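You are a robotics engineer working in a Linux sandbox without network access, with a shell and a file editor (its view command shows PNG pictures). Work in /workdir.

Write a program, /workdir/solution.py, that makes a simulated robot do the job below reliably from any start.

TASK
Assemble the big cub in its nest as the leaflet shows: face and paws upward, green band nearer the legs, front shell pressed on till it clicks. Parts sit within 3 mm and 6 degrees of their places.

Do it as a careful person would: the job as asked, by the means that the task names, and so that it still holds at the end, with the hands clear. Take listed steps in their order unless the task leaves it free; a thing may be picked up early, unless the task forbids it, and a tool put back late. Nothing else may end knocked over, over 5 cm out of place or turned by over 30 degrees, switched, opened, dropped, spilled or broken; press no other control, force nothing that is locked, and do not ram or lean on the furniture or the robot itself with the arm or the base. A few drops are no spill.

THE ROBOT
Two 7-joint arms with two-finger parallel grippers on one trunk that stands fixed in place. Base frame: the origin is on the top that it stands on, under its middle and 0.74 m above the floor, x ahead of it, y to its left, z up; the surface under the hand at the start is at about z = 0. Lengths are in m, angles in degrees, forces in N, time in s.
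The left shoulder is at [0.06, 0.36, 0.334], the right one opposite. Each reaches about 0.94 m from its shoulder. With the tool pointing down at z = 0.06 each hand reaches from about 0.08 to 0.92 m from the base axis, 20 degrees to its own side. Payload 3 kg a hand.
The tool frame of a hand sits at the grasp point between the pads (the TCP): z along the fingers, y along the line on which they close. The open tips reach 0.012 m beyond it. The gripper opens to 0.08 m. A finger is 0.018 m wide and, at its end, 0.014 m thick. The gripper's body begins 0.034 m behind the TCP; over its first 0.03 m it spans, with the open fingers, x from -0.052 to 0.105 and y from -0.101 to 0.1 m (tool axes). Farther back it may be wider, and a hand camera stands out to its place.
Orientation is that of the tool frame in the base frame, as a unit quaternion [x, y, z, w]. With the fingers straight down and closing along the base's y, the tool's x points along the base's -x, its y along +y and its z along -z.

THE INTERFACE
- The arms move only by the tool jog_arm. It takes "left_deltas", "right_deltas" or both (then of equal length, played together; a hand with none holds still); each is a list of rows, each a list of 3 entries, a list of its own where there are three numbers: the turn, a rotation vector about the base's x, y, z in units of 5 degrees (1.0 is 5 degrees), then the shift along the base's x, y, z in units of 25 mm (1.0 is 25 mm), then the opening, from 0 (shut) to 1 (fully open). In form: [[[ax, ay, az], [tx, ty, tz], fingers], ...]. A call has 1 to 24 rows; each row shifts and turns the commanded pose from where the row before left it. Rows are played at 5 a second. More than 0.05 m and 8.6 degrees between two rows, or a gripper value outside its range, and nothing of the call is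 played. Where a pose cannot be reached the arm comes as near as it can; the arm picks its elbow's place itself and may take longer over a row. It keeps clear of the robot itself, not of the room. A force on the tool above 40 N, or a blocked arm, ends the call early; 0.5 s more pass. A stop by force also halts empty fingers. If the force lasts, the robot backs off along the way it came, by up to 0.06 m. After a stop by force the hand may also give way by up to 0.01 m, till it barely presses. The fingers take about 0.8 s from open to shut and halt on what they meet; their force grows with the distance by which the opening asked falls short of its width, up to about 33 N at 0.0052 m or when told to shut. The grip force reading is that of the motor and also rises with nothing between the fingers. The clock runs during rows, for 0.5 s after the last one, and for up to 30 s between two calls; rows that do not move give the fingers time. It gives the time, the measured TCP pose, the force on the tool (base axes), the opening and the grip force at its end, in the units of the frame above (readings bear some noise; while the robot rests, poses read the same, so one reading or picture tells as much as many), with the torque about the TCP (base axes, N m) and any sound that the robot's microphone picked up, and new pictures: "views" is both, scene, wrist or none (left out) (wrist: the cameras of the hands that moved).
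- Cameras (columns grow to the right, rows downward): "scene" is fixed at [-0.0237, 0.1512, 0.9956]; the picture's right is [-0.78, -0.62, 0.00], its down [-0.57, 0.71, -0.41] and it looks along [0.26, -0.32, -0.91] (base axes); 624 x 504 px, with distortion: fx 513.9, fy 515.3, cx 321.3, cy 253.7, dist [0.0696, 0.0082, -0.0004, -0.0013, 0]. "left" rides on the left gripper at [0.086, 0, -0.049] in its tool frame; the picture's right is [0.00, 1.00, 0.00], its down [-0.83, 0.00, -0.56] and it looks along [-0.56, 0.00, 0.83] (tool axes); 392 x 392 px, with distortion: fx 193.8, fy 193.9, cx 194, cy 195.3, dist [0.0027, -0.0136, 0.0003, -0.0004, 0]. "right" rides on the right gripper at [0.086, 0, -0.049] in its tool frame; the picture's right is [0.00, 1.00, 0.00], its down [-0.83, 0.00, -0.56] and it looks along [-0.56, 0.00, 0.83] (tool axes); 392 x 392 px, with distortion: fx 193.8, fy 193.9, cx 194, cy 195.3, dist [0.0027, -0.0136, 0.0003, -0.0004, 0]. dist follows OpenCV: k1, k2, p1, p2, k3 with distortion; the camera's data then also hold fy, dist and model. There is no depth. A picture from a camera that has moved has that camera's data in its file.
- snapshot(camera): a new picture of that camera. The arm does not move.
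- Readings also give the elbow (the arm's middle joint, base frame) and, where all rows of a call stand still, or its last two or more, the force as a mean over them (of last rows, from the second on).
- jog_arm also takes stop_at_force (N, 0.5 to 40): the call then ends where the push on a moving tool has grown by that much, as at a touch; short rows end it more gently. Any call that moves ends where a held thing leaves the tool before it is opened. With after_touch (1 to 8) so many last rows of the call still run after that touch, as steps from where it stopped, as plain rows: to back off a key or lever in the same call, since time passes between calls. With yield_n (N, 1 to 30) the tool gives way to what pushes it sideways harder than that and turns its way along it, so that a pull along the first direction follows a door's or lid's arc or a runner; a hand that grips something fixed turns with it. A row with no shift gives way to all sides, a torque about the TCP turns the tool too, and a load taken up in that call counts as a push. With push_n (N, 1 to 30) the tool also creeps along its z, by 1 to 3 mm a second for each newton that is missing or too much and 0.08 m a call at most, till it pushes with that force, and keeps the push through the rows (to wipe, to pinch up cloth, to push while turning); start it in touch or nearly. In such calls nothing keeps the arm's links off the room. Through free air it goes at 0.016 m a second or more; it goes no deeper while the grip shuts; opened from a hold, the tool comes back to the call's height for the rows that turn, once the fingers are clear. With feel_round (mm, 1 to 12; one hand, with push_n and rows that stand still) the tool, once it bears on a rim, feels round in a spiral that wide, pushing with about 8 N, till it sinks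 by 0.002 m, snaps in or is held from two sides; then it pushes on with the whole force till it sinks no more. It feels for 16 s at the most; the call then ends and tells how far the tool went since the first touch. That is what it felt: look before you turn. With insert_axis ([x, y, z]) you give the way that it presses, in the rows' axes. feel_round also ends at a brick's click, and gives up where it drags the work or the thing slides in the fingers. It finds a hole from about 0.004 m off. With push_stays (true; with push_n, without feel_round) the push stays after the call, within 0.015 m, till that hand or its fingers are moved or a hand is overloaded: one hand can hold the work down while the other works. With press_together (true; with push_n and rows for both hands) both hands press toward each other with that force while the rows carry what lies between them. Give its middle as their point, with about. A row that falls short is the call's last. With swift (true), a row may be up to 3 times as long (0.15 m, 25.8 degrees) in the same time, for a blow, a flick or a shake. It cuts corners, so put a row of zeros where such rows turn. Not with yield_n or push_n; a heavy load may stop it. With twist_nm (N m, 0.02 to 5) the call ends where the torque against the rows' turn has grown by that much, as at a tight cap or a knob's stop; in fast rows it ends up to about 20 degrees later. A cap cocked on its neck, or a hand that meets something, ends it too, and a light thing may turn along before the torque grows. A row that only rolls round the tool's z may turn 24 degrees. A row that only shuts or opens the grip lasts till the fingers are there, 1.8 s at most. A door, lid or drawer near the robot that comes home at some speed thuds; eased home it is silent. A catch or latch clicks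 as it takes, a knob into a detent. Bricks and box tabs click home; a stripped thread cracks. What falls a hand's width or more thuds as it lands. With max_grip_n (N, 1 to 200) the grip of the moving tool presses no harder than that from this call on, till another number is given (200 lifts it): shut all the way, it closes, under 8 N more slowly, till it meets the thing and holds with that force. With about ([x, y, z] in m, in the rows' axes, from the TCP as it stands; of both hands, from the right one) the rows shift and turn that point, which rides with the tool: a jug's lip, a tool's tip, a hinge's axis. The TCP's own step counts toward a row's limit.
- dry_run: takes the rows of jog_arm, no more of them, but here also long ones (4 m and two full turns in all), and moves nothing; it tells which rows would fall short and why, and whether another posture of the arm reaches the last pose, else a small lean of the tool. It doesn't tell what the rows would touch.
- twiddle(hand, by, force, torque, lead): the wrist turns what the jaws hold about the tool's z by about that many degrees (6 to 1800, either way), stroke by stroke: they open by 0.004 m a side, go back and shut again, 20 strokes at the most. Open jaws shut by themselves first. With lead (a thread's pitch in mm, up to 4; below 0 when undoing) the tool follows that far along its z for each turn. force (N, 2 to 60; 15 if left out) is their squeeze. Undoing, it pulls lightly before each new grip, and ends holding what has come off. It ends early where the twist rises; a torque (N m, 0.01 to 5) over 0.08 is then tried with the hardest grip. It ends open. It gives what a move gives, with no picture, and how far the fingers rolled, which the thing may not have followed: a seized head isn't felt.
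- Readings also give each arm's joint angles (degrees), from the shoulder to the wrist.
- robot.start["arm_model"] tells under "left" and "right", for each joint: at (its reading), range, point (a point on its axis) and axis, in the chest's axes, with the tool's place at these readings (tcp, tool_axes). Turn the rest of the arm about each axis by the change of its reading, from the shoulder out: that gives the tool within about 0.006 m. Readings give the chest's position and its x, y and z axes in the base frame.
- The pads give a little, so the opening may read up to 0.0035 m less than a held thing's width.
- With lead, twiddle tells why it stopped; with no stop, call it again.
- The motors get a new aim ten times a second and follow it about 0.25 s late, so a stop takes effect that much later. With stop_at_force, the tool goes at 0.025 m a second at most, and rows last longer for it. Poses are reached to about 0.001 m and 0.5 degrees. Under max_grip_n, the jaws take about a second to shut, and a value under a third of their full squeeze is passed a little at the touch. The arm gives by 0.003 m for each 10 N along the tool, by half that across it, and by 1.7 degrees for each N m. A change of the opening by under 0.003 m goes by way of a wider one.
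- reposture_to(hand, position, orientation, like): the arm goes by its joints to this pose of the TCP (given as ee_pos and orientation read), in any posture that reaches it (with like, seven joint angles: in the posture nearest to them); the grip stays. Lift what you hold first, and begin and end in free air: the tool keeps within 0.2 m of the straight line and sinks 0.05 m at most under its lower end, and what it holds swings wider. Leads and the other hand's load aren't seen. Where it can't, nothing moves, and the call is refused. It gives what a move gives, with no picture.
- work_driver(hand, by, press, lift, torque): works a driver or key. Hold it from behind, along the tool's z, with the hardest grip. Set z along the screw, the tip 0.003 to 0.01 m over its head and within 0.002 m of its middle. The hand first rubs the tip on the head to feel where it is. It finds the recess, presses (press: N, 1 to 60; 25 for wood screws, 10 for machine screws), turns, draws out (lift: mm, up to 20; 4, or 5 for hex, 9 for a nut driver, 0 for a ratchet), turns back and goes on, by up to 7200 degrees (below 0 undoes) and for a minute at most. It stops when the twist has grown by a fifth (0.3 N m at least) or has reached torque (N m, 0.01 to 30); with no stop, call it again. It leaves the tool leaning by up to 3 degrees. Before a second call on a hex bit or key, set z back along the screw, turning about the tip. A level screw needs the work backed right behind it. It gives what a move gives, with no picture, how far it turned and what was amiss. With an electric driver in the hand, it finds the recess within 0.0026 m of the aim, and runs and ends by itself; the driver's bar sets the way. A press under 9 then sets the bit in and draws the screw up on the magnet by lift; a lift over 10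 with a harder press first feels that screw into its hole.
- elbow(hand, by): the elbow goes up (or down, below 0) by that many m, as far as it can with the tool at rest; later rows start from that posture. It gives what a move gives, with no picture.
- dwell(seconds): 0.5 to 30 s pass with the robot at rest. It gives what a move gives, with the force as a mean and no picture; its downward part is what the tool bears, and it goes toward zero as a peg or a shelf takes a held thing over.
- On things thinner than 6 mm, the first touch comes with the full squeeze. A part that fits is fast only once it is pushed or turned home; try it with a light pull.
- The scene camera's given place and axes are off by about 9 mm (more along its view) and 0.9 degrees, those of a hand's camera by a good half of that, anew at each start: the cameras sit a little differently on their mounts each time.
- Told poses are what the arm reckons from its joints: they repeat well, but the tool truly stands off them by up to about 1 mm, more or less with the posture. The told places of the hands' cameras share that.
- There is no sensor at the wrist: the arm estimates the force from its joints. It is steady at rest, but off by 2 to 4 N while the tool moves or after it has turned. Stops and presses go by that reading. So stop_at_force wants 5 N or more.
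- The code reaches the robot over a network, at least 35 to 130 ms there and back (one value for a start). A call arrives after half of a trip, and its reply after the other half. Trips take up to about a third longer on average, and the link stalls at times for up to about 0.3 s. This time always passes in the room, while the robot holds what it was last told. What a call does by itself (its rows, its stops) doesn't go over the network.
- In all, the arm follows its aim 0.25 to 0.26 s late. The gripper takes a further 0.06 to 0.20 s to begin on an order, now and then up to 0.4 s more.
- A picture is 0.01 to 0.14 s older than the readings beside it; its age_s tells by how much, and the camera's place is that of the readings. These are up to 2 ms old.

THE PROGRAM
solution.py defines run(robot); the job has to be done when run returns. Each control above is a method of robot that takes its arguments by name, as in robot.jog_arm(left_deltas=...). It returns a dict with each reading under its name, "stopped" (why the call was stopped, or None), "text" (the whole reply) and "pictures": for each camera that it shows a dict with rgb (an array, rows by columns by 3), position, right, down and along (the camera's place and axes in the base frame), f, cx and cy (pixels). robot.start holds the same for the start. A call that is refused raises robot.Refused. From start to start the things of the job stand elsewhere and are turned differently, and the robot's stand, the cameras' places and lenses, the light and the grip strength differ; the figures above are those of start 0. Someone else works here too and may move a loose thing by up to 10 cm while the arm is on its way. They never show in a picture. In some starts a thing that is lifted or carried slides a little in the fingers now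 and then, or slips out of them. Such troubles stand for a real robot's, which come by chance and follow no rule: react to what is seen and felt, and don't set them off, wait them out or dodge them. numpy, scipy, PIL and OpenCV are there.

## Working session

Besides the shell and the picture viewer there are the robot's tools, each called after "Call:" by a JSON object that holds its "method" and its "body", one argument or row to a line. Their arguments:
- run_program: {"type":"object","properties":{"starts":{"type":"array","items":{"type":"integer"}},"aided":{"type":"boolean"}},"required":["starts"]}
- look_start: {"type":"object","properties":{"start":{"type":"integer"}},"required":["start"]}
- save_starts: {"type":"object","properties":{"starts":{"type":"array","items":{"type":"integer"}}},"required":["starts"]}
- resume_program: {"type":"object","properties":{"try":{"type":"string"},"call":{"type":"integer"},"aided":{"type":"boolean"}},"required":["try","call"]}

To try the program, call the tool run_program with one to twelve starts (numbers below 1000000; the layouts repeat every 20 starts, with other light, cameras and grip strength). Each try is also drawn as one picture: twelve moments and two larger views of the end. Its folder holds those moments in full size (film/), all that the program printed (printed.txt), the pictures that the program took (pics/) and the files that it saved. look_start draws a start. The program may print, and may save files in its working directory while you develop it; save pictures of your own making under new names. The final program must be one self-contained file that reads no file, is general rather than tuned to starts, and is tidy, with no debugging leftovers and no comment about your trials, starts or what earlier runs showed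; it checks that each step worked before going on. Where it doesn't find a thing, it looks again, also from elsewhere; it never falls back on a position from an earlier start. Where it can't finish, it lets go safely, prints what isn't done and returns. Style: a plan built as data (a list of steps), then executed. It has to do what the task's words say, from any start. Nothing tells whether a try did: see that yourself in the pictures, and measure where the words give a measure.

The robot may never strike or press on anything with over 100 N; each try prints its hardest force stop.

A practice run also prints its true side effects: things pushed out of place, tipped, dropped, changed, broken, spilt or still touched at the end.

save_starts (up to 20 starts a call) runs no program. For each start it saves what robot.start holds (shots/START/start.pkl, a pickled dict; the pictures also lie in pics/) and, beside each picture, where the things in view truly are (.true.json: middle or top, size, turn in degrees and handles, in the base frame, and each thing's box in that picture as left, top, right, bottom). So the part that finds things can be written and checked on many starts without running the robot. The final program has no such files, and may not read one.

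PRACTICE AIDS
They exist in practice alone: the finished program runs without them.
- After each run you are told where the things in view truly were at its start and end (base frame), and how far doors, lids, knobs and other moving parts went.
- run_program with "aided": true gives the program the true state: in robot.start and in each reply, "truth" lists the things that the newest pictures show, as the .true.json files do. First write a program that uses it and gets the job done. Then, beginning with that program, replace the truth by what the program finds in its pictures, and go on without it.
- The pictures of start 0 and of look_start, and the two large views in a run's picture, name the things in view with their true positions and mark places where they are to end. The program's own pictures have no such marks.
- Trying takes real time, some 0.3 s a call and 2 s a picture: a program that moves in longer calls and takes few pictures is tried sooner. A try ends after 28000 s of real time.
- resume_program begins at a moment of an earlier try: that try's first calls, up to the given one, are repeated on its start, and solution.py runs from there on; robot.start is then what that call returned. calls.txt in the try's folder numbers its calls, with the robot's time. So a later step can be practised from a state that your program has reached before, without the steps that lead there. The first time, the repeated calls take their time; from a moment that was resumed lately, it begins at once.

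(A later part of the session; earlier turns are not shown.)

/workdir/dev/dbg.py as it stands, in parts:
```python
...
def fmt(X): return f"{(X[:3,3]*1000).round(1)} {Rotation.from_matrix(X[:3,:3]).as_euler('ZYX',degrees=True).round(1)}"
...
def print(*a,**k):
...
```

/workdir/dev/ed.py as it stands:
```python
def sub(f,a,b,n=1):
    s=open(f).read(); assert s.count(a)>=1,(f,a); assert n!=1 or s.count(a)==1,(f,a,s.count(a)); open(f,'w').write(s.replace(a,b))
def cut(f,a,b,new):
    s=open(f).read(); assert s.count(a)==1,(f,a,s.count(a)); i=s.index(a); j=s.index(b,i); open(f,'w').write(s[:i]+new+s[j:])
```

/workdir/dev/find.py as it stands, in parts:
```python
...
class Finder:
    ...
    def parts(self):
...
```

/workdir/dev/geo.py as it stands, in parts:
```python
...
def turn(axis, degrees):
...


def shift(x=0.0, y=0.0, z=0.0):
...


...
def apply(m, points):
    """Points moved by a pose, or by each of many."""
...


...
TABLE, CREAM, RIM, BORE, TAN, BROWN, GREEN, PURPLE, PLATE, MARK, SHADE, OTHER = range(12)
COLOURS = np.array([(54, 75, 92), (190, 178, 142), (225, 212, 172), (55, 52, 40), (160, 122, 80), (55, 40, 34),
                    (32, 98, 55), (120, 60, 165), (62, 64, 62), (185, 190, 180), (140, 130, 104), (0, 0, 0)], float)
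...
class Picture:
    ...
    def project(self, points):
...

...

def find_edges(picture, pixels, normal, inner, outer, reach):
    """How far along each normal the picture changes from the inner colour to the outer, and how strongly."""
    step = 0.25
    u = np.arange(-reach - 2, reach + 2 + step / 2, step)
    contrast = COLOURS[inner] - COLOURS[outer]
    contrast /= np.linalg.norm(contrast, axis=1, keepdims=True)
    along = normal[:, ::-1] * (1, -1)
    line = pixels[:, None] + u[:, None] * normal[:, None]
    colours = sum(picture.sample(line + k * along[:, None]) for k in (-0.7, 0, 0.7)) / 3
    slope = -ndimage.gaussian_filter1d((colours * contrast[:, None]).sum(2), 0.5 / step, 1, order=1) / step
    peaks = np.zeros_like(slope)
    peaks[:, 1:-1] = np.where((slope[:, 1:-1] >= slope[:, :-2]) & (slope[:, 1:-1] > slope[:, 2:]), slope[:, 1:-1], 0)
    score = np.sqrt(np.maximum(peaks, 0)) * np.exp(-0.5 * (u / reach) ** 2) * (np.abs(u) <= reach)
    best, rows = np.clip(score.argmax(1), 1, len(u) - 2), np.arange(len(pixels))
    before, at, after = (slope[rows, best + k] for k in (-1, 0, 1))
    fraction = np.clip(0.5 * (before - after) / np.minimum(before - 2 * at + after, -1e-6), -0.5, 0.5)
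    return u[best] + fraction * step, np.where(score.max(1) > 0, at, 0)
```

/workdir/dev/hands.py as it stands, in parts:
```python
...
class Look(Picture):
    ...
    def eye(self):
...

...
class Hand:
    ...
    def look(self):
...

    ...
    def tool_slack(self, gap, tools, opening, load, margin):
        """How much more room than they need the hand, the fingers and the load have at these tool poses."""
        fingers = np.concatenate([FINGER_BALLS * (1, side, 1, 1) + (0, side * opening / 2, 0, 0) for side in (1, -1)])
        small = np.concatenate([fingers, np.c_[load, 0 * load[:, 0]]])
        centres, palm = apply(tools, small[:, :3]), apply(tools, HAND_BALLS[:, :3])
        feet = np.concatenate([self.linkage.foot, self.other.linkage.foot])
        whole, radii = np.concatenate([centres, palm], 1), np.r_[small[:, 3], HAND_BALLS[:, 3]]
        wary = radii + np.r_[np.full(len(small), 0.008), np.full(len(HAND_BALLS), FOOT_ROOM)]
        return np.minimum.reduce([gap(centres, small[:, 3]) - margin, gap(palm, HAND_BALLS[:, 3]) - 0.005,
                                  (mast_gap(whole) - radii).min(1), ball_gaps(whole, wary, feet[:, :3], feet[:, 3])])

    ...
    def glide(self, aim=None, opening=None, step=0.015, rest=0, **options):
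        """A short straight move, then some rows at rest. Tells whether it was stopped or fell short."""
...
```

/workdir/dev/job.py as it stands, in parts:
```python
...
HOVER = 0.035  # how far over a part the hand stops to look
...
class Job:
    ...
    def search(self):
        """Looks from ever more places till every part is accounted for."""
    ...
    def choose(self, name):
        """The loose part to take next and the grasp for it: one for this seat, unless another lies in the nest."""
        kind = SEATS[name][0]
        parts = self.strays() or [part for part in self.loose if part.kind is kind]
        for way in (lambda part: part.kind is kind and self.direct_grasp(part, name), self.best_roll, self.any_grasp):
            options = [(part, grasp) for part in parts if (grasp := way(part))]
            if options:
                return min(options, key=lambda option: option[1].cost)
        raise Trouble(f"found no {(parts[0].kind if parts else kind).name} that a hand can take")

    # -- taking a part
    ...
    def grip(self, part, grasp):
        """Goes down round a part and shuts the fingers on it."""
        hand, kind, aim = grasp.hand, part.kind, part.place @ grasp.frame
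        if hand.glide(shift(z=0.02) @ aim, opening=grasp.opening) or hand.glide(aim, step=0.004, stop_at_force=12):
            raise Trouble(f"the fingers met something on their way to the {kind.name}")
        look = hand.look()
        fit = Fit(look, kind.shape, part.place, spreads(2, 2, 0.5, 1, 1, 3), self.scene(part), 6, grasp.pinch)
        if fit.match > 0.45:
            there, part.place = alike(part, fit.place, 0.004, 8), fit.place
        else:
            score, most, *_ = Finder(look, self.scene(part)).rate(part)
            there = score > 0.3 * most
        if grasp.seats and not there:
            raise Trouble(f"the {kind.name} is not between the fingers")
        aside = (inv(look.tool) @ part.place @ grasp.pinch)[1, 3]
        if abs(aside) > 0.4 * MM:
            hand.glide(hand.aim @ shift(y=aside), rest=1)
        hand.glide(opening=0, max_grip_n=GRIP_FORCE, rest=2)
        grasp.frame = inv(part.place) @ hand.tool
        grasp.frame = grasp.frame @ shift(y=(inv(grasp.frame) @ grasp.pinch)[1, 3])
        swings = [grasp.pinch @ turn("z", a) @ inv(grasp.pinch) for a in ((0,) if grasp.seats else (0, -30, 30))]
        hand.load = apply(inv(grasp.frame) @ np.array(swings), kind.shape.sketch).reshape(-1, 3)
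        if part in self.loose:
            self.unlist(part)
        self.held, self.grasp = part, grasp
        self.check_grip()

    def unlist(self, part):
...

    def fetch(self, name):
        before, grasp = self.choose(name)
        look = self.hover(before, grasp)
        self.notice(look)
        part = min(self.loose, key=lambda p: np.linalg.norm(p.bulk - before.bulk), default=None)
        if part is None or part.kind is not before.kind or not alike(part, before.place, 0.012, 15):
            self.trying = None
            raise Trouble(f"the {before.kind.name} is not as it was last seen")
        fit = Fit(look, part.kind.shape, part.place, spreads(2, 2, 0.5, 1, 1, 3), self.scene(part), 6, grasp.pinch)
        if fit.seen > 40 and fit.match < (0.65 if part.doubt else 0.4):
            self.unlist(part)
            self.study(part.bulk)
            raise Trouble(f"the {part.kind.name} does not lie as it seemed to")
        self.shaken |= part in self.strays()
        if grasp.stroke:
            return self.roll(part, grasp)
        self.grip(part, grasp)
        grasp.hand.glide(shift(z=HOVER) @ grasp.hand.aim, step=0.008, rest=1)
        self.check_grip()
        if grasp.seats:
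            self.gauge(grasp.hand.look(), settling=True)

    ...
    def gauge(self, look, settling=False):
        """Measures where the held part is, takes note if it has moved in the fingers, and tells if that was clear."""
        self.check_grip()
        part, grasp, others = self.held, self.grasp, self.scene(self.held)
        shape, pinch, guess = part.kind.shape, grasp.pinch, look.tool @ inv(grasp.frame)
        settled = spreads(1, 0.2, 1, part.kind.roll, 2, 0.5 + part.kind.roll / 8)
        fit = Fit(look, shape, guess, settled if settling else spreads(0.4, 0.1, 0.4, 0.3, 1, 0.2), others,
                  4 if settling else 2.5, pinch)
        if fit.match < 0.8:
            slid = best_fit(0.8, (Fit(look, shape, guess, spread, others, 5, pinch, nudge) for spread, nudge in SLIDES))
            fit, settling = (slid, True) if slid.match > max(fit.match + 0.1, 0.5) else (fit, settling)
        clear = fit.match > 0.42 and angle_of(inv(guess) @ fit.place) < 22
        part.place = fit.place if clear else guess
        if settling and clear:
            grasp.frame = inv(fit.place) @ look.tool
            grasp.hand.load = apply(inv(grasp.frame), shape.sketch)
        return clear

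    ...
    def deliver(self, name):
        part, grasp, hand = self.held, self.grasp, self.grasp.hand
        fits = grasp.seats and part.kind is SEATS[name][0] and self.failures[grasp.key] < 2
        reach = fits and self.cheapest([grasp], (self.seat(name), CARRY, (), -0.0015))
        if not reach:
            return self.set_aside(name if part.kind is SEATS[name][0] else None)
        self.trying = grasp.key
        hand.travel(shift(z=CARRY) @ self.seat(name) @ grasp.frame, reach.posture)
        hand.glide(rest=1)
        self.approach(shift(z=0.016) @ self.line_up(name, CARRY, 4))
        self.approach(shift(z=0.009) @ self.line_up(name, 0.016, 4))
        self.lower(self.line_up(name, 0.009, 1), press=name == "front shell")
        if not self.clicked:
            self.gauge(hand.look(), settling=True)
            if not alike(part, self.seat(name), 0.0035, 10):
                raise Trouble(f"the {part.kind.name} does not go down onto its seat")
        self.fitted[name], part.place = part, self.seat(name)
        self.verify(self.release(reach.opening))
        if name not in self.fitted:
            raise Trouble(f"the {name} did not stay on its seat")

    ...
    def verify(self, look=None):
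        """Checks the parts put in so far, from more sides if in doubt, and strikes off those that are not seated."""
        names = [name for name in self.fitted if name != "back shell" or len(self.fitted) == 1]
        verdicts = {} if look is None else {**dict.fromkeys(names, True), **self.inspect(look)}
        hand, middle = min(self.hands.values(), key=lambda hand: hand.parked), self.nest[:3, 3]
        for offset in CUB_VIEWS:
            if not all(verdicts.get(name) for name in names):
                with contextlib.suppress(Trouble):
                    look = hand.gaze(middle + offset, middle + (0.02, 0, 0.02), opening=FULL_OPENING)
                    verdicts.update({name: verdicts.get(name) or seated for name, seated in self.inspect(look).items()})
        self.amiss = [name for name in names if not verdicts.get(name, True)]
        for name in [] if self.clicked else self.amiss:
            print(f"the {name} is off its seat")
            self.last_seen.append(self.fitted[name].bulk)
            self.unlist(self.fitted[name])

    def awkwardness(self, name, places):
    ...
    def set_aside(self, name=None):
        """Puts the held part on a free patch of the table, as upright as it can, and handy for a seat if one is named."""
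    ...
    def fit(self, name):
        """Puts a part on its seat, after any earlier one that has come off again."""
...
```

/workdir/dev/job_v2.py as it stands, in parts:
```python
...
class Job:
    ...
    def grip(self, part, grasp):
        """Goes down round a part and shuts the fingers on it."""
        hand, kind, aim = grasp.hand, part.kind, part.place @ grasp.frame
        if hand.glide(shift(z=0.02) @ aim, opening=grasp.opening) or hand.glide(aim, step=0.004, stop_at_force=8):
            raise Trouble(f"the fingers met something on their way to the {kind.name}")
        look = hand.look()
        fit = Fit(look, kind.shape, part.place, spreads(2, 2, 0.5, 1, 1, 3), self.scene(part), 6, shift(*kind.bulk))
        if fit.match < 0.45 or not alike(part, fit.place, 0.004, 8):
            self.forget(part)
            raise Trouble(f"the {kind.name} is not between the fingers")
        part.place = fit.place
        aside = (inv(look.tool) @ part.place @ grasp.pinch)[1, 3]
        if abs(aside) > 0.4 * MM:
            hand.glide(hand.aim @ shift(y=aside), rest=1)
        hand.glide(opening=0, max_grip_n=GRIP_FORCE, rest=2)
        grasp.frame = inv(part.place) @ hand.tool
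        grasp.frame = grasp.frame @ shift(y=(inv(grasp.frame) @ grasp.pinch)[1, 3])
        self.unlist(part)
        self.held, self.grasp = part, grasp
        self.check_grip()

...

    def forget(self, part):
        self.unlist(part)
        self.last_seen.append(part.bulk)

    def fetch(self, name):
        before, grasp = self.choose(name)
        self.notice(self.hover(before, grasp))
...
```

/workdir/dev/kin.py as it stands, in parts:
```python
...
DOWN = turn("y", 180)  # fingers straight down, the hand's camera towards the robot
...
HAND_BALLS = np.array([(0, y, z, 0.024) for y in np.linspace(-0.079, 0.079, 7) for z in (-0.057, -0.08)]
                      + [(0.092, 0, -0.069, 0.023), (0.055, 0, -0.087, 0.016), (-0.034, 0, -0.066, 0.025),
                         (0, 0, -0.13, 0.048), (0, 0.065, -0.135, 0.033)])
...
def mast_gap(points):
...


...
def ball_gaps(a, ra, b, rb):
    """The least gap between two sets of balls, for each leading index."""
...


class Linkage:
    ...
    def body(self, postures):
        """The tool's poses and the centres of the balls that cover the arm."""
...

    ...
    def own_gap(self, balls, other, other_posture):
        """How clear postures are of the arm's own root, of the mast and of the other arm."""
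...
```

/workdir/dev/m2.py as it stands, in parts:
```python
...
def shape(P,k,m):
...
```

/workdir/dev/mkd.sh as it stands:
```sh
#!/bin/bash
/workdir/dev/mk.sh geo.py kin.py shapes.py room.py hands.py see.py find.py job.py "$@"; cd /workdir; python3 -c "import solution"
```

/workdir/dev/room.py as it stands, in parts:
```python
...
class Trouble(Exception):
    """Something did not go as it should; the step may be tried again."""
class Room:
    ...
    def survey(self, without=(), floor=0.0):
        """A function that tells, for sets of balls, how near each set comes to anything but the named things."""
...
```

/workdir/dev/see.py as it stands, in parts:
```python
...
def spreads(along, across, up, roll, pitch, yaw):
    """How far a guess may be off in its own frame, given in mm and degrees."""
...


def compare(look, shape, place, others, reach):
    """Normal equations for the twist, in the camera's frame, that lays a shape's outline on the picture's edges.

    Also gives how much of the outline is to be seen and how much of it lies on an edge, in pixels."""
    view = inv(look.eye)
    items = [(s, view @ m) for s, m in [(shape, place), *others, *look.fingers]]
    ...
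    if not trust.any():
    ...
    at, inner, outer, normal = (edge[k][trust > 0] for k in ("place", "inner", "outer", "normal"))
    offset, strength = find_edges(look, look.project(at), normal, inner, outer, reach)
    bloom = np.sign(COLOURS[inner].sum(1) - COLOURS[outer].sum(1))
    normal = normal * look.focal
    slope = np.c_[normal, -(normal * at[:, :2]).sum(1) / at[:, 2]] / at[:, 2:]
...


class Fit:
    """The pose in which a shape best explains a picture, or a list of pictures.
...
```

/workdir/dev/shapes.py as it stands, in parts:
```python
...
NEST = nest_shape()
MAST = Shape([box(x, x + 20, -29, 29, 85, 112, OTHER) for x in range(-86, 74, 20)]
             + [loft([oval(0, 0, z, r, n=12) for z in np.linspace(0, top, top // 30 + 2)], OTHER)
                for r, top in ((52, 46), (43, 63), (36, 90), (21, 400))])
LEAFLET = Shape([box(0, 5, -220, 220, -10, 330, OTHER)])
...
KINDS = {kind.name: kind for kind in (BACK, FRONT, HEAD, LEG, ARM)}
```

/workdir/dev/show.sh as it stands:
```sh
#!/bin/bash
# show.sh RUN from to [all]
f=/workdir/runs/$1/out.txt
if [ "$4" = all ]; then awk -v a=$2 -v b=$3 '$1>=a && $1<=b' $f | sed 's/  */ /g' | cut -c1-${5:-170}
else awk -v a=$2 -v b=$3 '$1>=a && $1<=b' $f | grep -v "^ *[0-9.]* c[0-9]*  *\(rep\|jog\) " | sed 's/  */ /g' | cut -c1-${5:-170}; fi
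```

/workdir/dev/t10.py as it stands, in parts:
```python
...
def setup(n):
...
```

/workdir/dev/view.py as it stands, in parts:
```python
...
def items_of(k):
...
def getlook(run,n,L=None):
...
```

```bash
cd /workdir/dev; bash show.sh 033_start15 186 199 | cut -c1-160 | head -32; bash show.sh 033_start15 585 596 | cut -c1-160 | grep -v "fit gauge" | head; bash show.sh 033_start15 1105 1127 all | cut -c1-190 | tail -14
```

```text
 186.9 c121 look 23 fit/fetch left
 186.9 c121 truth [([0.107, -0.171, 0.049], -170.0, 0)]
 186.9 c121 fit gauge leg [ 103.4 -149.3 34.7] [-79.5 0.7 -0.6] moved [ 0. -0.3 0.5] [ 0.7 0.5 -0.9] m 0.39 seen 70
 186.9 c121 fit gauge leg [ 103.4 -149.4 34.7] [-79.2 0.8 -0.1] moved [ 0.1 -0.3 0.5] [ 1. 0.5 -0.4] m 0.38 seen 74
 186.9 c121 fit gauge leg [ 102.7 -149.6 34.6] [-77.6 0.9 -0.6] moved [ 0.3 -1. 0.4] [ 2.6 0.7 -1. ] m 0.34 seen 75
 186.9 c121 fit gauge leg [ 105.3 -149.1 34.7] [-84.2 0.4 1.9] moved [0.2 1.6 0.5] [-4. 0.1 1.6] m 0.25 seen 73
 186.9 c121 fit gauge leg [ 103.5 -149.5 34.7] [-79.1 0.8 0.1] moved [ 0.2 -0.2 0.5] [ 1.1 0.6 -0.2] m 0.38 seen 75
 186.9 c121 fit gauge leg [ 101.7 -148.9 36.6] [-76.6 6. -2. ] moved [-0.6 -1.9 2.4] [ 3.6 5.7 -2.3] m 0.12 seen 70
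 186.9 c121 fit gauge leg [ 104. -150.7 30.6] [-80.6 -8.7 0.6] moved [ 1.6 -0. -3.6] [-0.3 -9. 0.3] m 0.31 seen 95
 186.9 c121 fit gauge leg [ 100.9 -149.9 34.6] [-73.5 1.4 -0.7] moved [ 0.2 -2.9 0.4] [ 6.7 1.2 -1. ] m 0.21 seen 80
 186.9 c121 fit gauge leg [ 107.6 -146.6 35.4] [-88.5 0.6 5.2] moved [-1.9 4.3 1.1] [-8.3 0.3 4.9] m 0.17 seen 70
 186.9 c121 fit gauge leg [ 104.3 -153. 37.1] [-80.6 -1.1 -0. ] moved [ 3.8 -0. 2.9] [-0.3 -1.4 -0.3] m 0.33 seen 84
 186.9 c121 fit gauge leg [ 103.5 -149.4 34.7] [-79.2 0.8 -0. ] moved [ 0.1 -0.2 0.5] [ 1. 0.5 -0.3] m 0.43 seen 69
 186.9 c121 fit gauge leg [ 103.5 -145.9 35.2] [-79.6 -0.4 5.1] moved [-3.3 0.4 0.9] [ 0.6 -0.6 4.8] m 0.31 seen 55
 186.9 c121 fit gauge leg [ 104.5 -150.5 30.6] [-80.5 4.8 2.3] moved [ 1.5 0.6 -3.7] [-0.3 4.6 2. ] m 0.27 seen 85
 186.9 c121 fit gauge leg [ 104. -146.7 29. ] [-80.5 2.9 2.7] moved [-2.4 0.7 -5.2] [-0.3 2.6 2.4] m 0.22 seen 80
 186.9 c121 fit gauge leg [ 104.9 -150. 28.9] [-79.8 2.7 5.8] moved [ 1. 1. -5.3] [0.4 2.4 5.5] m 0.21 seen 94
 186.9 c121 grasp [21.3 0. 17. ] [ 0.1 -20.4 -0.2] part [ 103.7 -149.2 34.2] [-80.2 0.3 0.3]
 198.8 c127 look 24 deliver/line_up left
 198.8 c127 truth [([0.106, 0.0, 0.059], 60.0, 0)]
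 198.8 c127 fit gauge leg [124.7 -10.9 44.5] [149.8 1.1 0.2] moved [-0.1 -0. 0.5] [ 0. 1. -0.] m 0.33 seen 53
 198.8 c127 fit gauge leg [124.3 -10.9 44.5] [148.9 -0.3 0.5] moved [0.3 0.1 0.5] [-0.9 -0.4 0.3] m 0.43 seen 50
 198.8 c127 fit gauge leg [124.8 -9.7 44.5] [152.8 0.8 -1.2] moved [ 0.4 -1.2 0.4] [ 3. 0.7 -1.4] m 0.22 seen 62
 198.8 c127 fit gauge leg [123.7 -12.4 44.5] [145.4 0.4 1.3] moved [-0. 1.7 0.4] [-4.4 0.3 1.1] m 0.29 seen 51
 198.8 c127 fit gauge leg [123.9 -10.5 44.5] [149. -0.8 0.5] moved [0.8 0. 0.4] [-0.8 -0.8 0.3] m 0.45 seen 54
 198.8 c127 fit gauge leg [125.5 -9.1 46.1] [154.3 4.5 -1. ] moved [ 0.1 -2. 2. ] [ 4.5 4.4 -1.2] m 0.11 seen 58
 198.8 c127 fit gauge leg [124. -10.8 40.9] [149.6 -9.2 1.2] moved [ 0.6 0.2 -3.2] [-0.2 -9.3 1. ] m 0.18 seen 73
 198.8 c127 fit gauge leg [125.3 -8.1 44.6] [154.1 -0.4 -5.7] moved [ 0.8 -2.8 0.5] [ 4.3 -0.5 -5.9] m 0.28 seen 62
 198.8 c127 fit gauge leg [122.9 -14.1 44.1] [139.7 0.3 -2.5] moved [-0.1 3.6 -0. ] [-10.1 0.2 -2.7] m 0.20 seen 71
 198.8 c127 fit gauge leg [123.4 -10.1 47.3] [149.9 -2.9 -0.3] moved [ 1.5 -0.1 3.2] [ 0.1 -2.9 -0.5] m 0.37 seen 62
 198.8 c127 fit gauge leg [123.9 -10.5 44.5] [149. -0.7 0.6] moved [0.8 0. 0.4] [-0.7 -0.8 0.4] m 0.41 seen 51
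 198.8 c127 fit gauge leg [123.9 -10.7 44.5] [148.8 -0.4 1.7] moved [0.7 0.2 0.4] [-1. -0.5 1.5] m 0.43 seen 49
 586.4 c324 look 58 fetch/hover right
 586.4 c324 notice 58 [('leg', '[ 228.8 -120.9 0. ] [-105.2 0. 0. ]', 0.7)] missing []
 586.4 c324 fit fetch leg [ 228.9 -120.7 0.2] [-105.2 0.3 -0. ] moved [-0.2 0. 0.2] [-0. 0.3 -0. ] m 0.85 seen 194
 590.7 c327 look 59 fetch/grip right
 590.7 c327 fit grip leg [ 228.9 -120.9 -0.3] [-106.2 -1.1 0.3] moved [-0.1 0. -0.3] [-1. -1.1 0.3] m 0.39 seen 181
 595.9 c331 look 60 fit/fetch right
 595.9 c331 truth [([0.223, -0.141, 0.049], 165.0, 0)]
 595.9 c331 grasp [21.2 0.2 16.7] [ 0.3 -22. -0.8] part [ 228.7 -121.8 34.7] [-105.2 -3.2 0.8]
 595.9 c331 ## set aside leg 3
1116.5 c626 look 111 fetch/hover left
1116.5 c626 notice 111 [('arm', '[ 1.5 -214.5 0. ] [94.2 0. 0. ]', 0.8)] missing []
1116.5 c626 fit fetch arm [ 1.8 -214.3 -1. ] [94.3 -1.7 -1.7] moved [ 0.2 -0.4 -1. ] [ 0.1 -1.7 -1.7] m 0.85 seen 219
1118.7 c627 jog l grip [ 1.1 -183.6 50.4] [-85. -9.9 -0.1] F [ 0.6 -3.7 -0.6] op 0.0303 
1118.7 c627 ## the fingers met something on their way to the arm
1120.3 c628 jog l recover [ 0.7 -183.2 85. ] [-85. -9.9 -0.1] F [ 2.1 -2.7 -2.5] op 0.0303 
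1120.3 c628 === choose right arm [ 1.5 -214.5 0. ] [94.2 0. 0. ] ('left', 'arm', 30, 0, 180, -20) 181 0.0308 
1123.6 c629 jog l hover [ 0.5 -183.4 85. ] [-85. -9.9 -0.1] F [ 0.8 -2.5 -1.6] op 0.0303 
1123.6 c630 REFUSED left [29, 52, 65, 127, -79, 45, 62] [48, 30, 47, 129, -38, 36, 37] [1, -57, 0, 139, 0, 97, 0]
1124.7 c631 jog l reposture [ -2.3 -180.2 82.3] [-85.5 -8.9 0.2] F [-0.9 -1.9 -1.2] op 0.0303 
1125.9 c632 jog l reposture [ -3. -176.6 80.4] [-86. -7.6 0.2] F [-0.4 -1.9 -0.7] op 0.0303 
1126.7 c633 jog l reposture [ -3.1 -176.7 80.4] [-86. -7.6 0.2] F [-1. -2.6 -1. ] op 0.0303 
1126.7 c633 ## the left arm was stopped on its route
1126.7 c633 === choose right arm [ 1.5 -214.5 0. ] [94.2 0. 0. ] ('right', 'arm', 30, 0, 180, -10) 196 0.0308 
```

```bash
cd /workdir/dev; python3 view.py 033_start15 22 23 24 59 60 36
```

```text
(no output)
```

View /tmp/v.png

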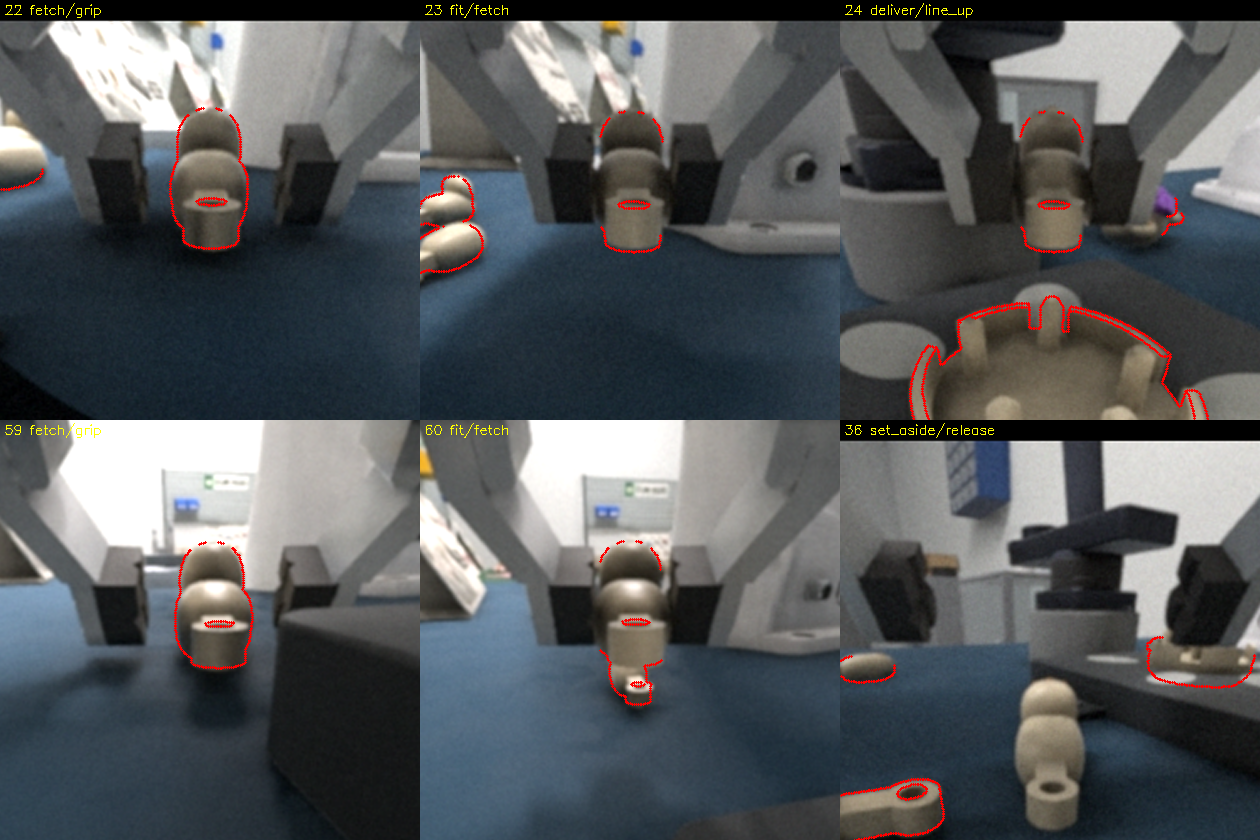

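```bash
cd /workdir/dev; python3 - <<'E'
from ed import *
cut('geo.py','def find_edges(','    step = 0.25','''def find_edges(picture, pixels, normal, inner, outer, either_way, reach):
    """How far along each normal the picture changes from the inner colour to the outer, and how strongly.

    Where either_way is set the opposite change counts too, with a strength below 0."""
''')
sub('geo.py','''    slope = -ndimage.gaussian_filter1d((colours * contrast[:, None]).sum(2), 0.5 / step, 1, order=1) / step
''','''    signed = -ndimage.gaussian_filter1d((colours * contrast[:, None]).sum(2), 0.5 / step, 1, order=1) / step
    slope = np.where(either_way[:, None], np.abs(signed), signed)
''')
sub('geo.py','np.where(score.max(1) > 0, at, 0)','np.where(score.max(1) > 0, signed[rows, best], 0)')
sub('see.py','''    offset, strength = find_edges(look, look.project(at), normal, inner, outer, reach)
    bloom = np.sign(COLOURS[inner].sum(1) - COLOURS[outer].sum(1))
''','''    beyond = apply(look.eye, at * (1 + 0.2 / np.linalg.norm(at, axis=1, keepdims=True)))
    against_room = (outer == TABLE) & (beyond[:, 2] > 0)
    offset, strength = find_edges(look, look.project(at), normal, inner, outer, against_room, reach)
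    bloom, strength = np.sign(COLOURS[inner].sum(1) - COLOURS[outer].sum(1)) * np.sign(strength), np.abs(strength)
''')
sub('job.py','''        if not reach:
            return self.set_aside(''','''        if not reach:
            self.failures.update([grasp.key] if fits else [])
            return self.set_aside(''')
E
cat > t28.py <<'E'
# re-run the gauge fits of a run offline
from view import *
from job import *
run=sys.argv[1]; L=pickle.load(open(f'/workdir/runs/{run}/log.pkl','rb'))
for n,p in enumerate(L):
    if not p['held'] or not ('line_up' in p['tag'] or 'fit/fetch' in p['tag']): continue
    k=getlook(run,n,L); it=items_of(k); kind=KINDS[p['held'][0]]; guess=it[0][1]
    lean=Rotation.from_matrix((p['held'][1]@DOWN)[:3,:3]).as_euler('ZYX',degrees=True)
    if lean[1]>-15 and len(sys.argv)<3: continue
    others=[(NEST,p['nest']),(LEAFLET,p['leaflet']@turn('y',32)),(MAST,np.eye(4))]+it[1:]
    f=Fit(k,kind.shape,guess,spreads(1,0.2,1,kind.roll,2,0.5+kind.roll/8),others,4,shift(*kind.bulk))
    print(n,p['tag'],kind.name,lean.round(),fmt(inv(guess)@f.place),f'm {f.match:.2f} seen {f.seen:.0f}')
E
python3 t28.py 033_start15
```

```text
23 fit/fetch leg [  0. -20.  -0.] [-0.1  0.1  0.5] [-0.   0.9  0.7] m 0.73 seen 69
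24 deliver/line_up leg [  0. -20.  -0.] [ 0.4 -0.2  0.4] [ 0.2  0.4 -0.2] m 0.67 seen 60
29 fit/fetch leg [ -3. -25.   1.] [-0.1  0.2 -0.8] [-0.1 -1.8  1.3] m 0.43 seen 20
34 fit/fetch leg [  1. -25.  -0.] [-0.1 -0.1  0.6] [0.1 0.1 0. ] m 0.45 seen 16
35 deliver/line_up leg [  0. -25.  -0.] [0.6 0.  0. ] [0.1 0.1 0.3] m 0.71 seen 35
41 fit/fetch leg [  0. -25.  -0.] [ 0.6 -0.1  0.4] [ 0.   0.4 -0. ] m 0.71 seen 45
42 deliver/line_up leg [ -0. -25.   0.] [ 0.6  0.2 -0.4] [-0.9  1.1 -2. ] m 0.73 seen 54
48 fit/fetch leg [  0. -20.  -0.] [-0.  -0.  -0.4] [-0.1  0.9 -0.3] m 0.86 seen 66
49 deliver/line_up leg [ -0. -21.   0.] [ 0.2 -0.1  0. ] [ 0.  -0.2 -0.8] m 0.88 seen 73
50 deliver/line_up leg [ -0. -21.   0.] [ 0.8 -0.2 -0.1] [ 0.3 -0.4 -0.5] m 0.85 seen 74
51 deliver/line_up leg [ -0. -21.   0.] [ 0.3 -0.1 -0. ] [ 0.1 -0.3 -0.5] m 0.76 seen 58
60 fit/fetch leg [ -0. -25.   0.] [-0.6  0.2 -0.3] [0.  0.6 1.2] m 0.73 seen 68
65 fit/fetch leg [  0. -25.  -0.] [-0.6  0.2 -0.4] [0.1 0.6 1.8] m 0.73 seen 67
70 fit/fetch leg [ -0. -25.  -0.] [-0.5  0.1 -0.1] [0.1 0.6 1.2] m 0.71 seen 68
75 fit/fetch leg [  0. -25.  -0.] [-0.5  0.1 -0.1] [-0.1  0.5  0.7] m 0.74 seen 69
80 fit/fetch leg [  0. -25.  -0.] [-0.2  0.  -0. ] [0.1 0.6 0.5] m 0.69 seen 67
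85 fit/fetch leg [ -0. -25.  -0.] [-0.4 -0.  -0.5] [0.1 0.4 0.4] m 0.75 seen 64
90 fit/fetch leg [  0. -25.  -0.] [ 0.4 -0.1 -0.1] [-0.1  0.1 -0.9] m 0.55 seen 54
91 deliver/line_up leg [  0. -25.  -0.] [-0.4 -0.3 -0.1] [ 0.1  0.2 -1.5] m 0.60 seen 58
```

```bash
cd /workdir/dev; python3 - <<'E'
from ed import *
sub('job.py','''        if fit.match < 0.8:
            slid''','''        if fit.match < 0.8 and fit.seen > 30:
            slid''')
sub('job.py','clear = fit.match > 0.42 and','clear = (fit.match > 0.42 or fit.seen <= 30) and')
E
grep -n -i "force" ../runs/029_start35/out.txt | head -5 | cut -c1-260; grep -n -i "force" ../runs/029_start35/calls.txt | grep -i "stopp" | head -3 | cut -c1-400; tail -3 ../runs/029_start35/printed.txt | cut -c1-600
```

```text
1810:1659.9 c893        rep l travel [285.1  86.9 116.5] [-110.6   12.9   -3.8] F [-0.3 -3.1  0.5] op 0.0796 [ 92  -2 -40 157 -18  36 -42] stopped (left hand): the force on the tool passed its limit at 40 N (the readings are from after the stop); the commanded
e leg sits in the fingers | set aside leg 0 | cannot see how the leg sits in the fingers | set aside leg 0 | set aside leg 5 | set aside leg 3 | set aside leg 4 | cannot see how the leg sits in the fingers | set aside leg 0 | set aside leg 11 | cannot see how the leg sits in the fingers | set aside leg 0 | cannot see how the leg sits in the fingers | set aside leg 0 | set aside leg 0 | cannot see how the leg sits in the fingers | set aside leg 0 | cannot see how the leg sits in the fingers | set aside leg 0 | cannot see how the leg sits in the fingers | set aside leg 0 | studied [('leg', [161.
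```

```bash
cd /workdir/dev; bash show.sh 029_start35 1645 1668 all 230 | grep -v "fit " | head -20; sed -n 890,895p ../runs/029_start35/calls.txt | cut -c1-330; cat > t29.py <<'E'
from t10 import *
import re
j=setup(15); h=j.hands['left']; qs=[]
for l in open('../runs/029_start35/out.txt'):
    m=re.search(r'c(\d+) +rep l .*\[([-\d ]+)\]',l)
    if m and 885<int(m.group(1))<=893: qs.append(np.array(m.group(2).split(),float))
print(qs)
gap=j.room.survey()
for q in np.linspace(qs[-2],qs[-1],6):
    tools,balls=h.linkage.body(q); g=[gap(balls[:,i:i+1],h.linkage.radii[i:i+1])[0] for i in range(balls.shape[1])]; g=np.where(h.linkage.link>1,g,1)
    print(q.round(),fmt(tools[0]@DOWN),'room',round(min(g)*1000),h.linkage.link[np.argmin(g)],'own',h.linkage.own_gap(balls,h.other.linkage,h.other.home_posture).round(3))
E
python3 t29.py
```

```text
1645.6 c883 rep l travel [264.4 116.4 107.2] [-65.8 -0. 0.2] F [-1.8 -3.2 -2.2] op 0.0796 [ 21 -9 34 170 16 17 -26] 
1647.1 c884 rep l travel [210.1 60.4 80. ] [-111. 22.2 -14.7] F [ 0.2 -3.1 -0.2] op 0.0796 [ 47 10 18 150 -11 48 -34] 
1648.6 c885 rep l travel [267. 41.7 77.6] [-159.7 51.5 -35.6] F [-3.3 -2.1 0.2] op 0.0796 [ 72 28 2 129 -38 78 -40] 
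1649.4 c886 jog l gaze [267. 41.8 77.6] [-159.9 51.6 -35.7] F [-3. -2. 0.5] op 0.0796 
1649.4 c887 look 162 study/gaze left
1653.0 c888 rep l travel [252.2 77.5 81.8] [-71.3 28.7 6.9] F [-1.1 -4.6 -0.9] op 0.0796 [ 58 10 2 148 -16 50 1] 
1654.7 c889 rep l travel [291.4 112.1 116.2] [ 0.1 3.2 -0.3] F [ -2.7 -11.2 -1.8] op 0.0796 [ 50 -6 -3 166 6 22 42] 
1655.6 c890 jog l gaze [291.2 112. 116. ] [-0.1 3.2 -0.2] F [ -2.4 -11.2 -1.4] op 0.0796 
1655.6 c891 look 163 study/gaze left
1658.2 c892 rep l travel [278.8 92.1 136.5] [-70.6 0. 0. ] F [-0.6 -5.2 0.7] op 0.0796 [ 79 -12 -32 166 -15 25 -10] 
1659.9 c893 rep l travel [285.1 86.9 116.5] [-110.6 12.9 -3.8] F [-0.3 -3.1 0.5] op 0.0796 [ 92 -2 -40 157 -18 36 -42] stopped (left hand): the force on the tool passed its limit at 40 N (the readings are from after the stop); the
1659.9 c893 ## the left arm was stopped on its route
1663.5 c894 rep l travel [281.7 70. 276.1] [10.3 0.1 0.2] F [-1.9 -8.9 -2.1] op 0.0796 [ 57 -28 -4 156 -3 53 65] 
1665.0 c895 rep l travel [267.5 40.8 236. ] [45.9 18.9 -4.5] F [ -1.8 -11. -2.2] op 0.0796 [ 55 -23 -3 161 28 38 78] 
1666.5 c896 rep l travel [287.9 61. 190.4] [93.1 27.4 6.5] F [ -2.4 -14.6 -1.9] op 0.0796 [ 54 -18 -2 166 58 24 91] 
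1668.0 c897 rep l travel [299.3 143.5 135.9] [141.7 19.6 14.3] F [ -2.7 -13.5 -3.2] op 0.0796 [ 53 -13 -2 170 88 9 105] 
890 1655.6 s snapshot
891 1658.2 s reposture_to
892 1659.9 s reposture_to
893 1663.5 s reposture_to
894 1665.0 s reposture_to
895 1666.5 s reposture_to
[array([ 58.,  10.,   2., 148., -16.,  50.,   1.]), array([ 50.,  -6.,  -3., 166.,   6.,  22.,  42.]), array([ 79., -12., -32., 166., -15.,  25., -10.]), array([ 92.,  -2., -40., 157., -18.,  36., -42.])]
[ 79. -12. -32. 166. -15.  25. -10.] [277.   93.2 136.1] [-71.2  -0.   -0.1] room 21 7 own [0.115]
[ 82. -10. -34. 164. -16.  27. -16.] [278.1  91.6 131.4] [-79.    2.6   0.2] room 17 7 own [0.123]
[ 84.  -8. -35. 162. -16.  29. -23.] [279.7  90.1 127. ] [-86.8   5.3   0. ] room 13 7 own [0.131]
[ 87.  -6. -37. 161. -17.  32. -29.] [281.8  88.8 123.2] [-94.5   8.   -0.7] room 10 7 own [0.14]
[ 89.  -4. -38. 159. -17.  34. -36.] [284.4  87.5 119.9] [-102.3   10.6   -1.9] room 7 7 own [0.145]
[ 92.  -2. -40. 157. -18.  36. -42.] [287.5  86.2 117.4] [-110.2   13.1   -3.6] room 6 7 own [0.152]
```

```bash
cd /workdir/dev; python3 - <<'E'
from ed import *
sub('hands.py','''        return np.minimum.reduce([gap(centres, small[:, 3]) - margin, gap(palm, HAND_BALLS[:, 3]) - 0.005,
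                                  (mast_gap(whole) - radii).min(1), ball_gaps(whole, wary, feet[:, :3], feet[:, 3])])''',
'''        return np.minimum.reduce([gap(centres, small[:, 3]) - margin, gap(palm, HAND_BALLS[:, 3]) - margin - 0.005,
                                  (mast_gap(whole) - radii).min(1), ball_gaps(whole, wary, feet[:, :3], feet[:, 3])])''')
sub('job.py','''        raise Trouble(f"found no {(parts[0].kind if parts else kind).name} that a hand can take")
''','''        for part in parts:
            self.forget(part)
        raise Trouble(f"found no {(parts[0].kind if parts else kind).name} that a hand can take")
''')
sub('job.py','''    def fetch(self, name):''','''    def forget(self, part):
        """Strikes off a part, so that it is looked for afresh."""
        self.last_seen.append(part.bulk)
        self.unlist(part)

    def fetch(self, name):''')
sub('job.py','''        self.unlist(part)
        self.last_seen.append(part.bulk)
        hand.glide(shift(z=HOVER)''','''        self.forget(part)
        hand.glide(shift(z=HOVER)''')
sub('job.py','''            self.last_seen.append(self.fitted[name].bulk)
            self.unlist(self.fitted[name])
''','''            self.forget(self.fitted[name])
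''')
E
grep -n "lack = " job.py; python3 t10.py $(seq 0 9) > /tmp/a.txt & python3 t10.py $(seq 10 19); wait; cat /tmp/a.txt; cat inj.py
```

```text
294:                        lack = -hand.tool_slack(aside, chain, opening, NO_LOAD, 0.0025).min() if without else 0
571:            slack = grasp.hand.tool_slack(gap, places @ grasp.frame, grasp.opening, NO_LOAD, 0.002)
10: ra l30,0,0,-10 64 |  6
11: rl l24,20,0,10 65 ASIDE [396   1] | ra r30,0,0,10 64 |  11
12: bs r0,90,180,-10 103 | ra r2,0,0,0 87 ASIDE [401  62] |  10
13: bs r0,90,0,-10 100 | hh l33,-40,0,10 170 ASIDE [115  31] |  7
14: bs l-2,0,180,40 152 | la r30,-20,0,-10 66 ASIDE [ 394 -111] | right arm NONE [] |  7
15: bs r-2,0,0,40 76 | ll l24,0,0,-10 24 ASIDE [ 243 -288] | rl r23,0,180,30 265 | la l30,0,0,0 87 | ra l30,0,180,-10 129 | hh r33,0,0,30 109 | fs r-3,0,180,0 60 |  6
16: hh l33,0,0,-10 79 |  5
17: la l30,0,0,-10 63 | ra l30,40,0,-10 174 ASIDE [121  27] | hh r33,90,0,-25 149 ASIDE [ 99 222] |  12
18: bs r0,90,0,0 111 |  8
19: bs r0,90,0,-10 83 |  6
0: ra l2,0,0,-25 181 ASIDE [ 120 -259] |  15
1:  9
2: ra l35,0,0,0 122 |  8
3:  9
4: ra l2,0,0,10 101 ASIDE [309 -58] | hh l33,90,180,-20 193 ASIDE [107   4] |  12
5: bs r-2,0,0,40 87 | la l25,0,180,40 408 | ra l30,-20,0,20 105 ASIDE [ 218 -236] | hh l33,0,180,50 149 ASIDE [193 378] |  13
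6: rl l36,0,0,40 183 | ra l30,0,0,-10 82 |  8
7: ra l35,0,0,0 73 | hh r33,-20,0,-10 108 ASIDE [237 341] |  6
8: ra l2,0,0,-20 157 ASIDE [  93 -242] | hh l33,0,0,0 62 |  12
9:  7
_lu=Job.line_up; DROPPED=collections.Counter(); VIEWS=True
def _line_up(j,name,height,tries):
    hand=j.grasp.hand; rng=CUR.setdefault('rng',np.random.default_rng(int(j.nest[0,3]*1e7)))
    if height==CARRY and not DROPPED[name]:
        DROPPED[name]+=1
        if rng.uniform()<P_DROP:
            a=rng.uniform(0,2*np.pi); r=rng.uniform(0,0.06); d=np.array([np.cos(a),np.sin(a),0])
            hand.glide(shift(z=0.015)@hand.aim)
            aim=shift(*(r*d))@hand.aim@turn('z',rng.uniform(-25,25)); aim[0,3]=min(aim[0,3],j.leaflet[0,3]-0.12)
            hand.glide(aim,rest=1); b=rng.uniform(0,2*np.pi); v=np.array([np.cos(b),np.sin(b),0])*0.4; op=min(float(hand.read('opening'))+0.02,0.08)/0.08
            hand.call('jog_arm',**{hand.side+'_deltas':[[[0,0,0],v.tolist(),0]]+[[[0,0,0],v.tolist(),op]]*2+[[[0,0,0],[0,0,0],op]]*2},views='none')
            hand.aim=hand.tool; hand.glide(opening=0,rest=3)
            T=[(t['centre'],t['yaw'],t['tilt']) for t in hand.call('snapshot',camera='scene')['truth'] if j.held.kind.name in t['name']]
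            raise Trouble(f"DROP {name} {min(T,key=lambda t:np.linalg.norm(np.subtract(t[0],hand.tool[:3,3])),default=None)}")
    return _lu(j,name,height,tries)
Job.line_up=_line_up
P_DROP=0.85; TRIES=7
```

```bash
cd /workdir/dev; grep -n "def forget\|self.forget\|fit.seen > 30\|margin - 0.005" job.py hands.py; grep -n "lack" job.py hands.py | grep -v slack\( | head; ./mkd.sh dbg.py; wc -l ../solution.py
```

```text
job.py:353:            self.forget(part)
job.py:399:    def forget(self, part):
job.py:434:        self.forget(part)
job.py:455:        if fit.match < 0.8 and fit.seen > 30:
job.py:564:            self.forget(self.fitted[name])
hands.py:101:        return np.minimum.reduce([gap(centres, small[:, 3]) - margin, gap(palm, HAND_BALLS[:, 3]) - margin - 0.005,
job.py:295:                        cost += 50000 * max(lack, 0) + (0 if in_sight(chain) else 200)
job.py:572:            least = np.minimum(least, np.where(slack > 0, grasp.cost, np.inf))
hands.py:112:        """For chains of tool poses, each begun near its seed: the first posture, its cost and the least slack."""
hands.py:118:            own = 1500 * np.maximum(0.045 - slack, 0) + 2 * np.maximum((10, 10, 10, 6, 10, 10, 12) - spare, 0).sum(1)
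hands.py:120:            cost, least = cost + own / chains.shape[1], np.minimum(least, slack)
hands.py:152:            route = find_route(self.linkage, slack, self.posture, goal, ease, len(self.load) > 0, self.rng)
2042 ../solution.py
```

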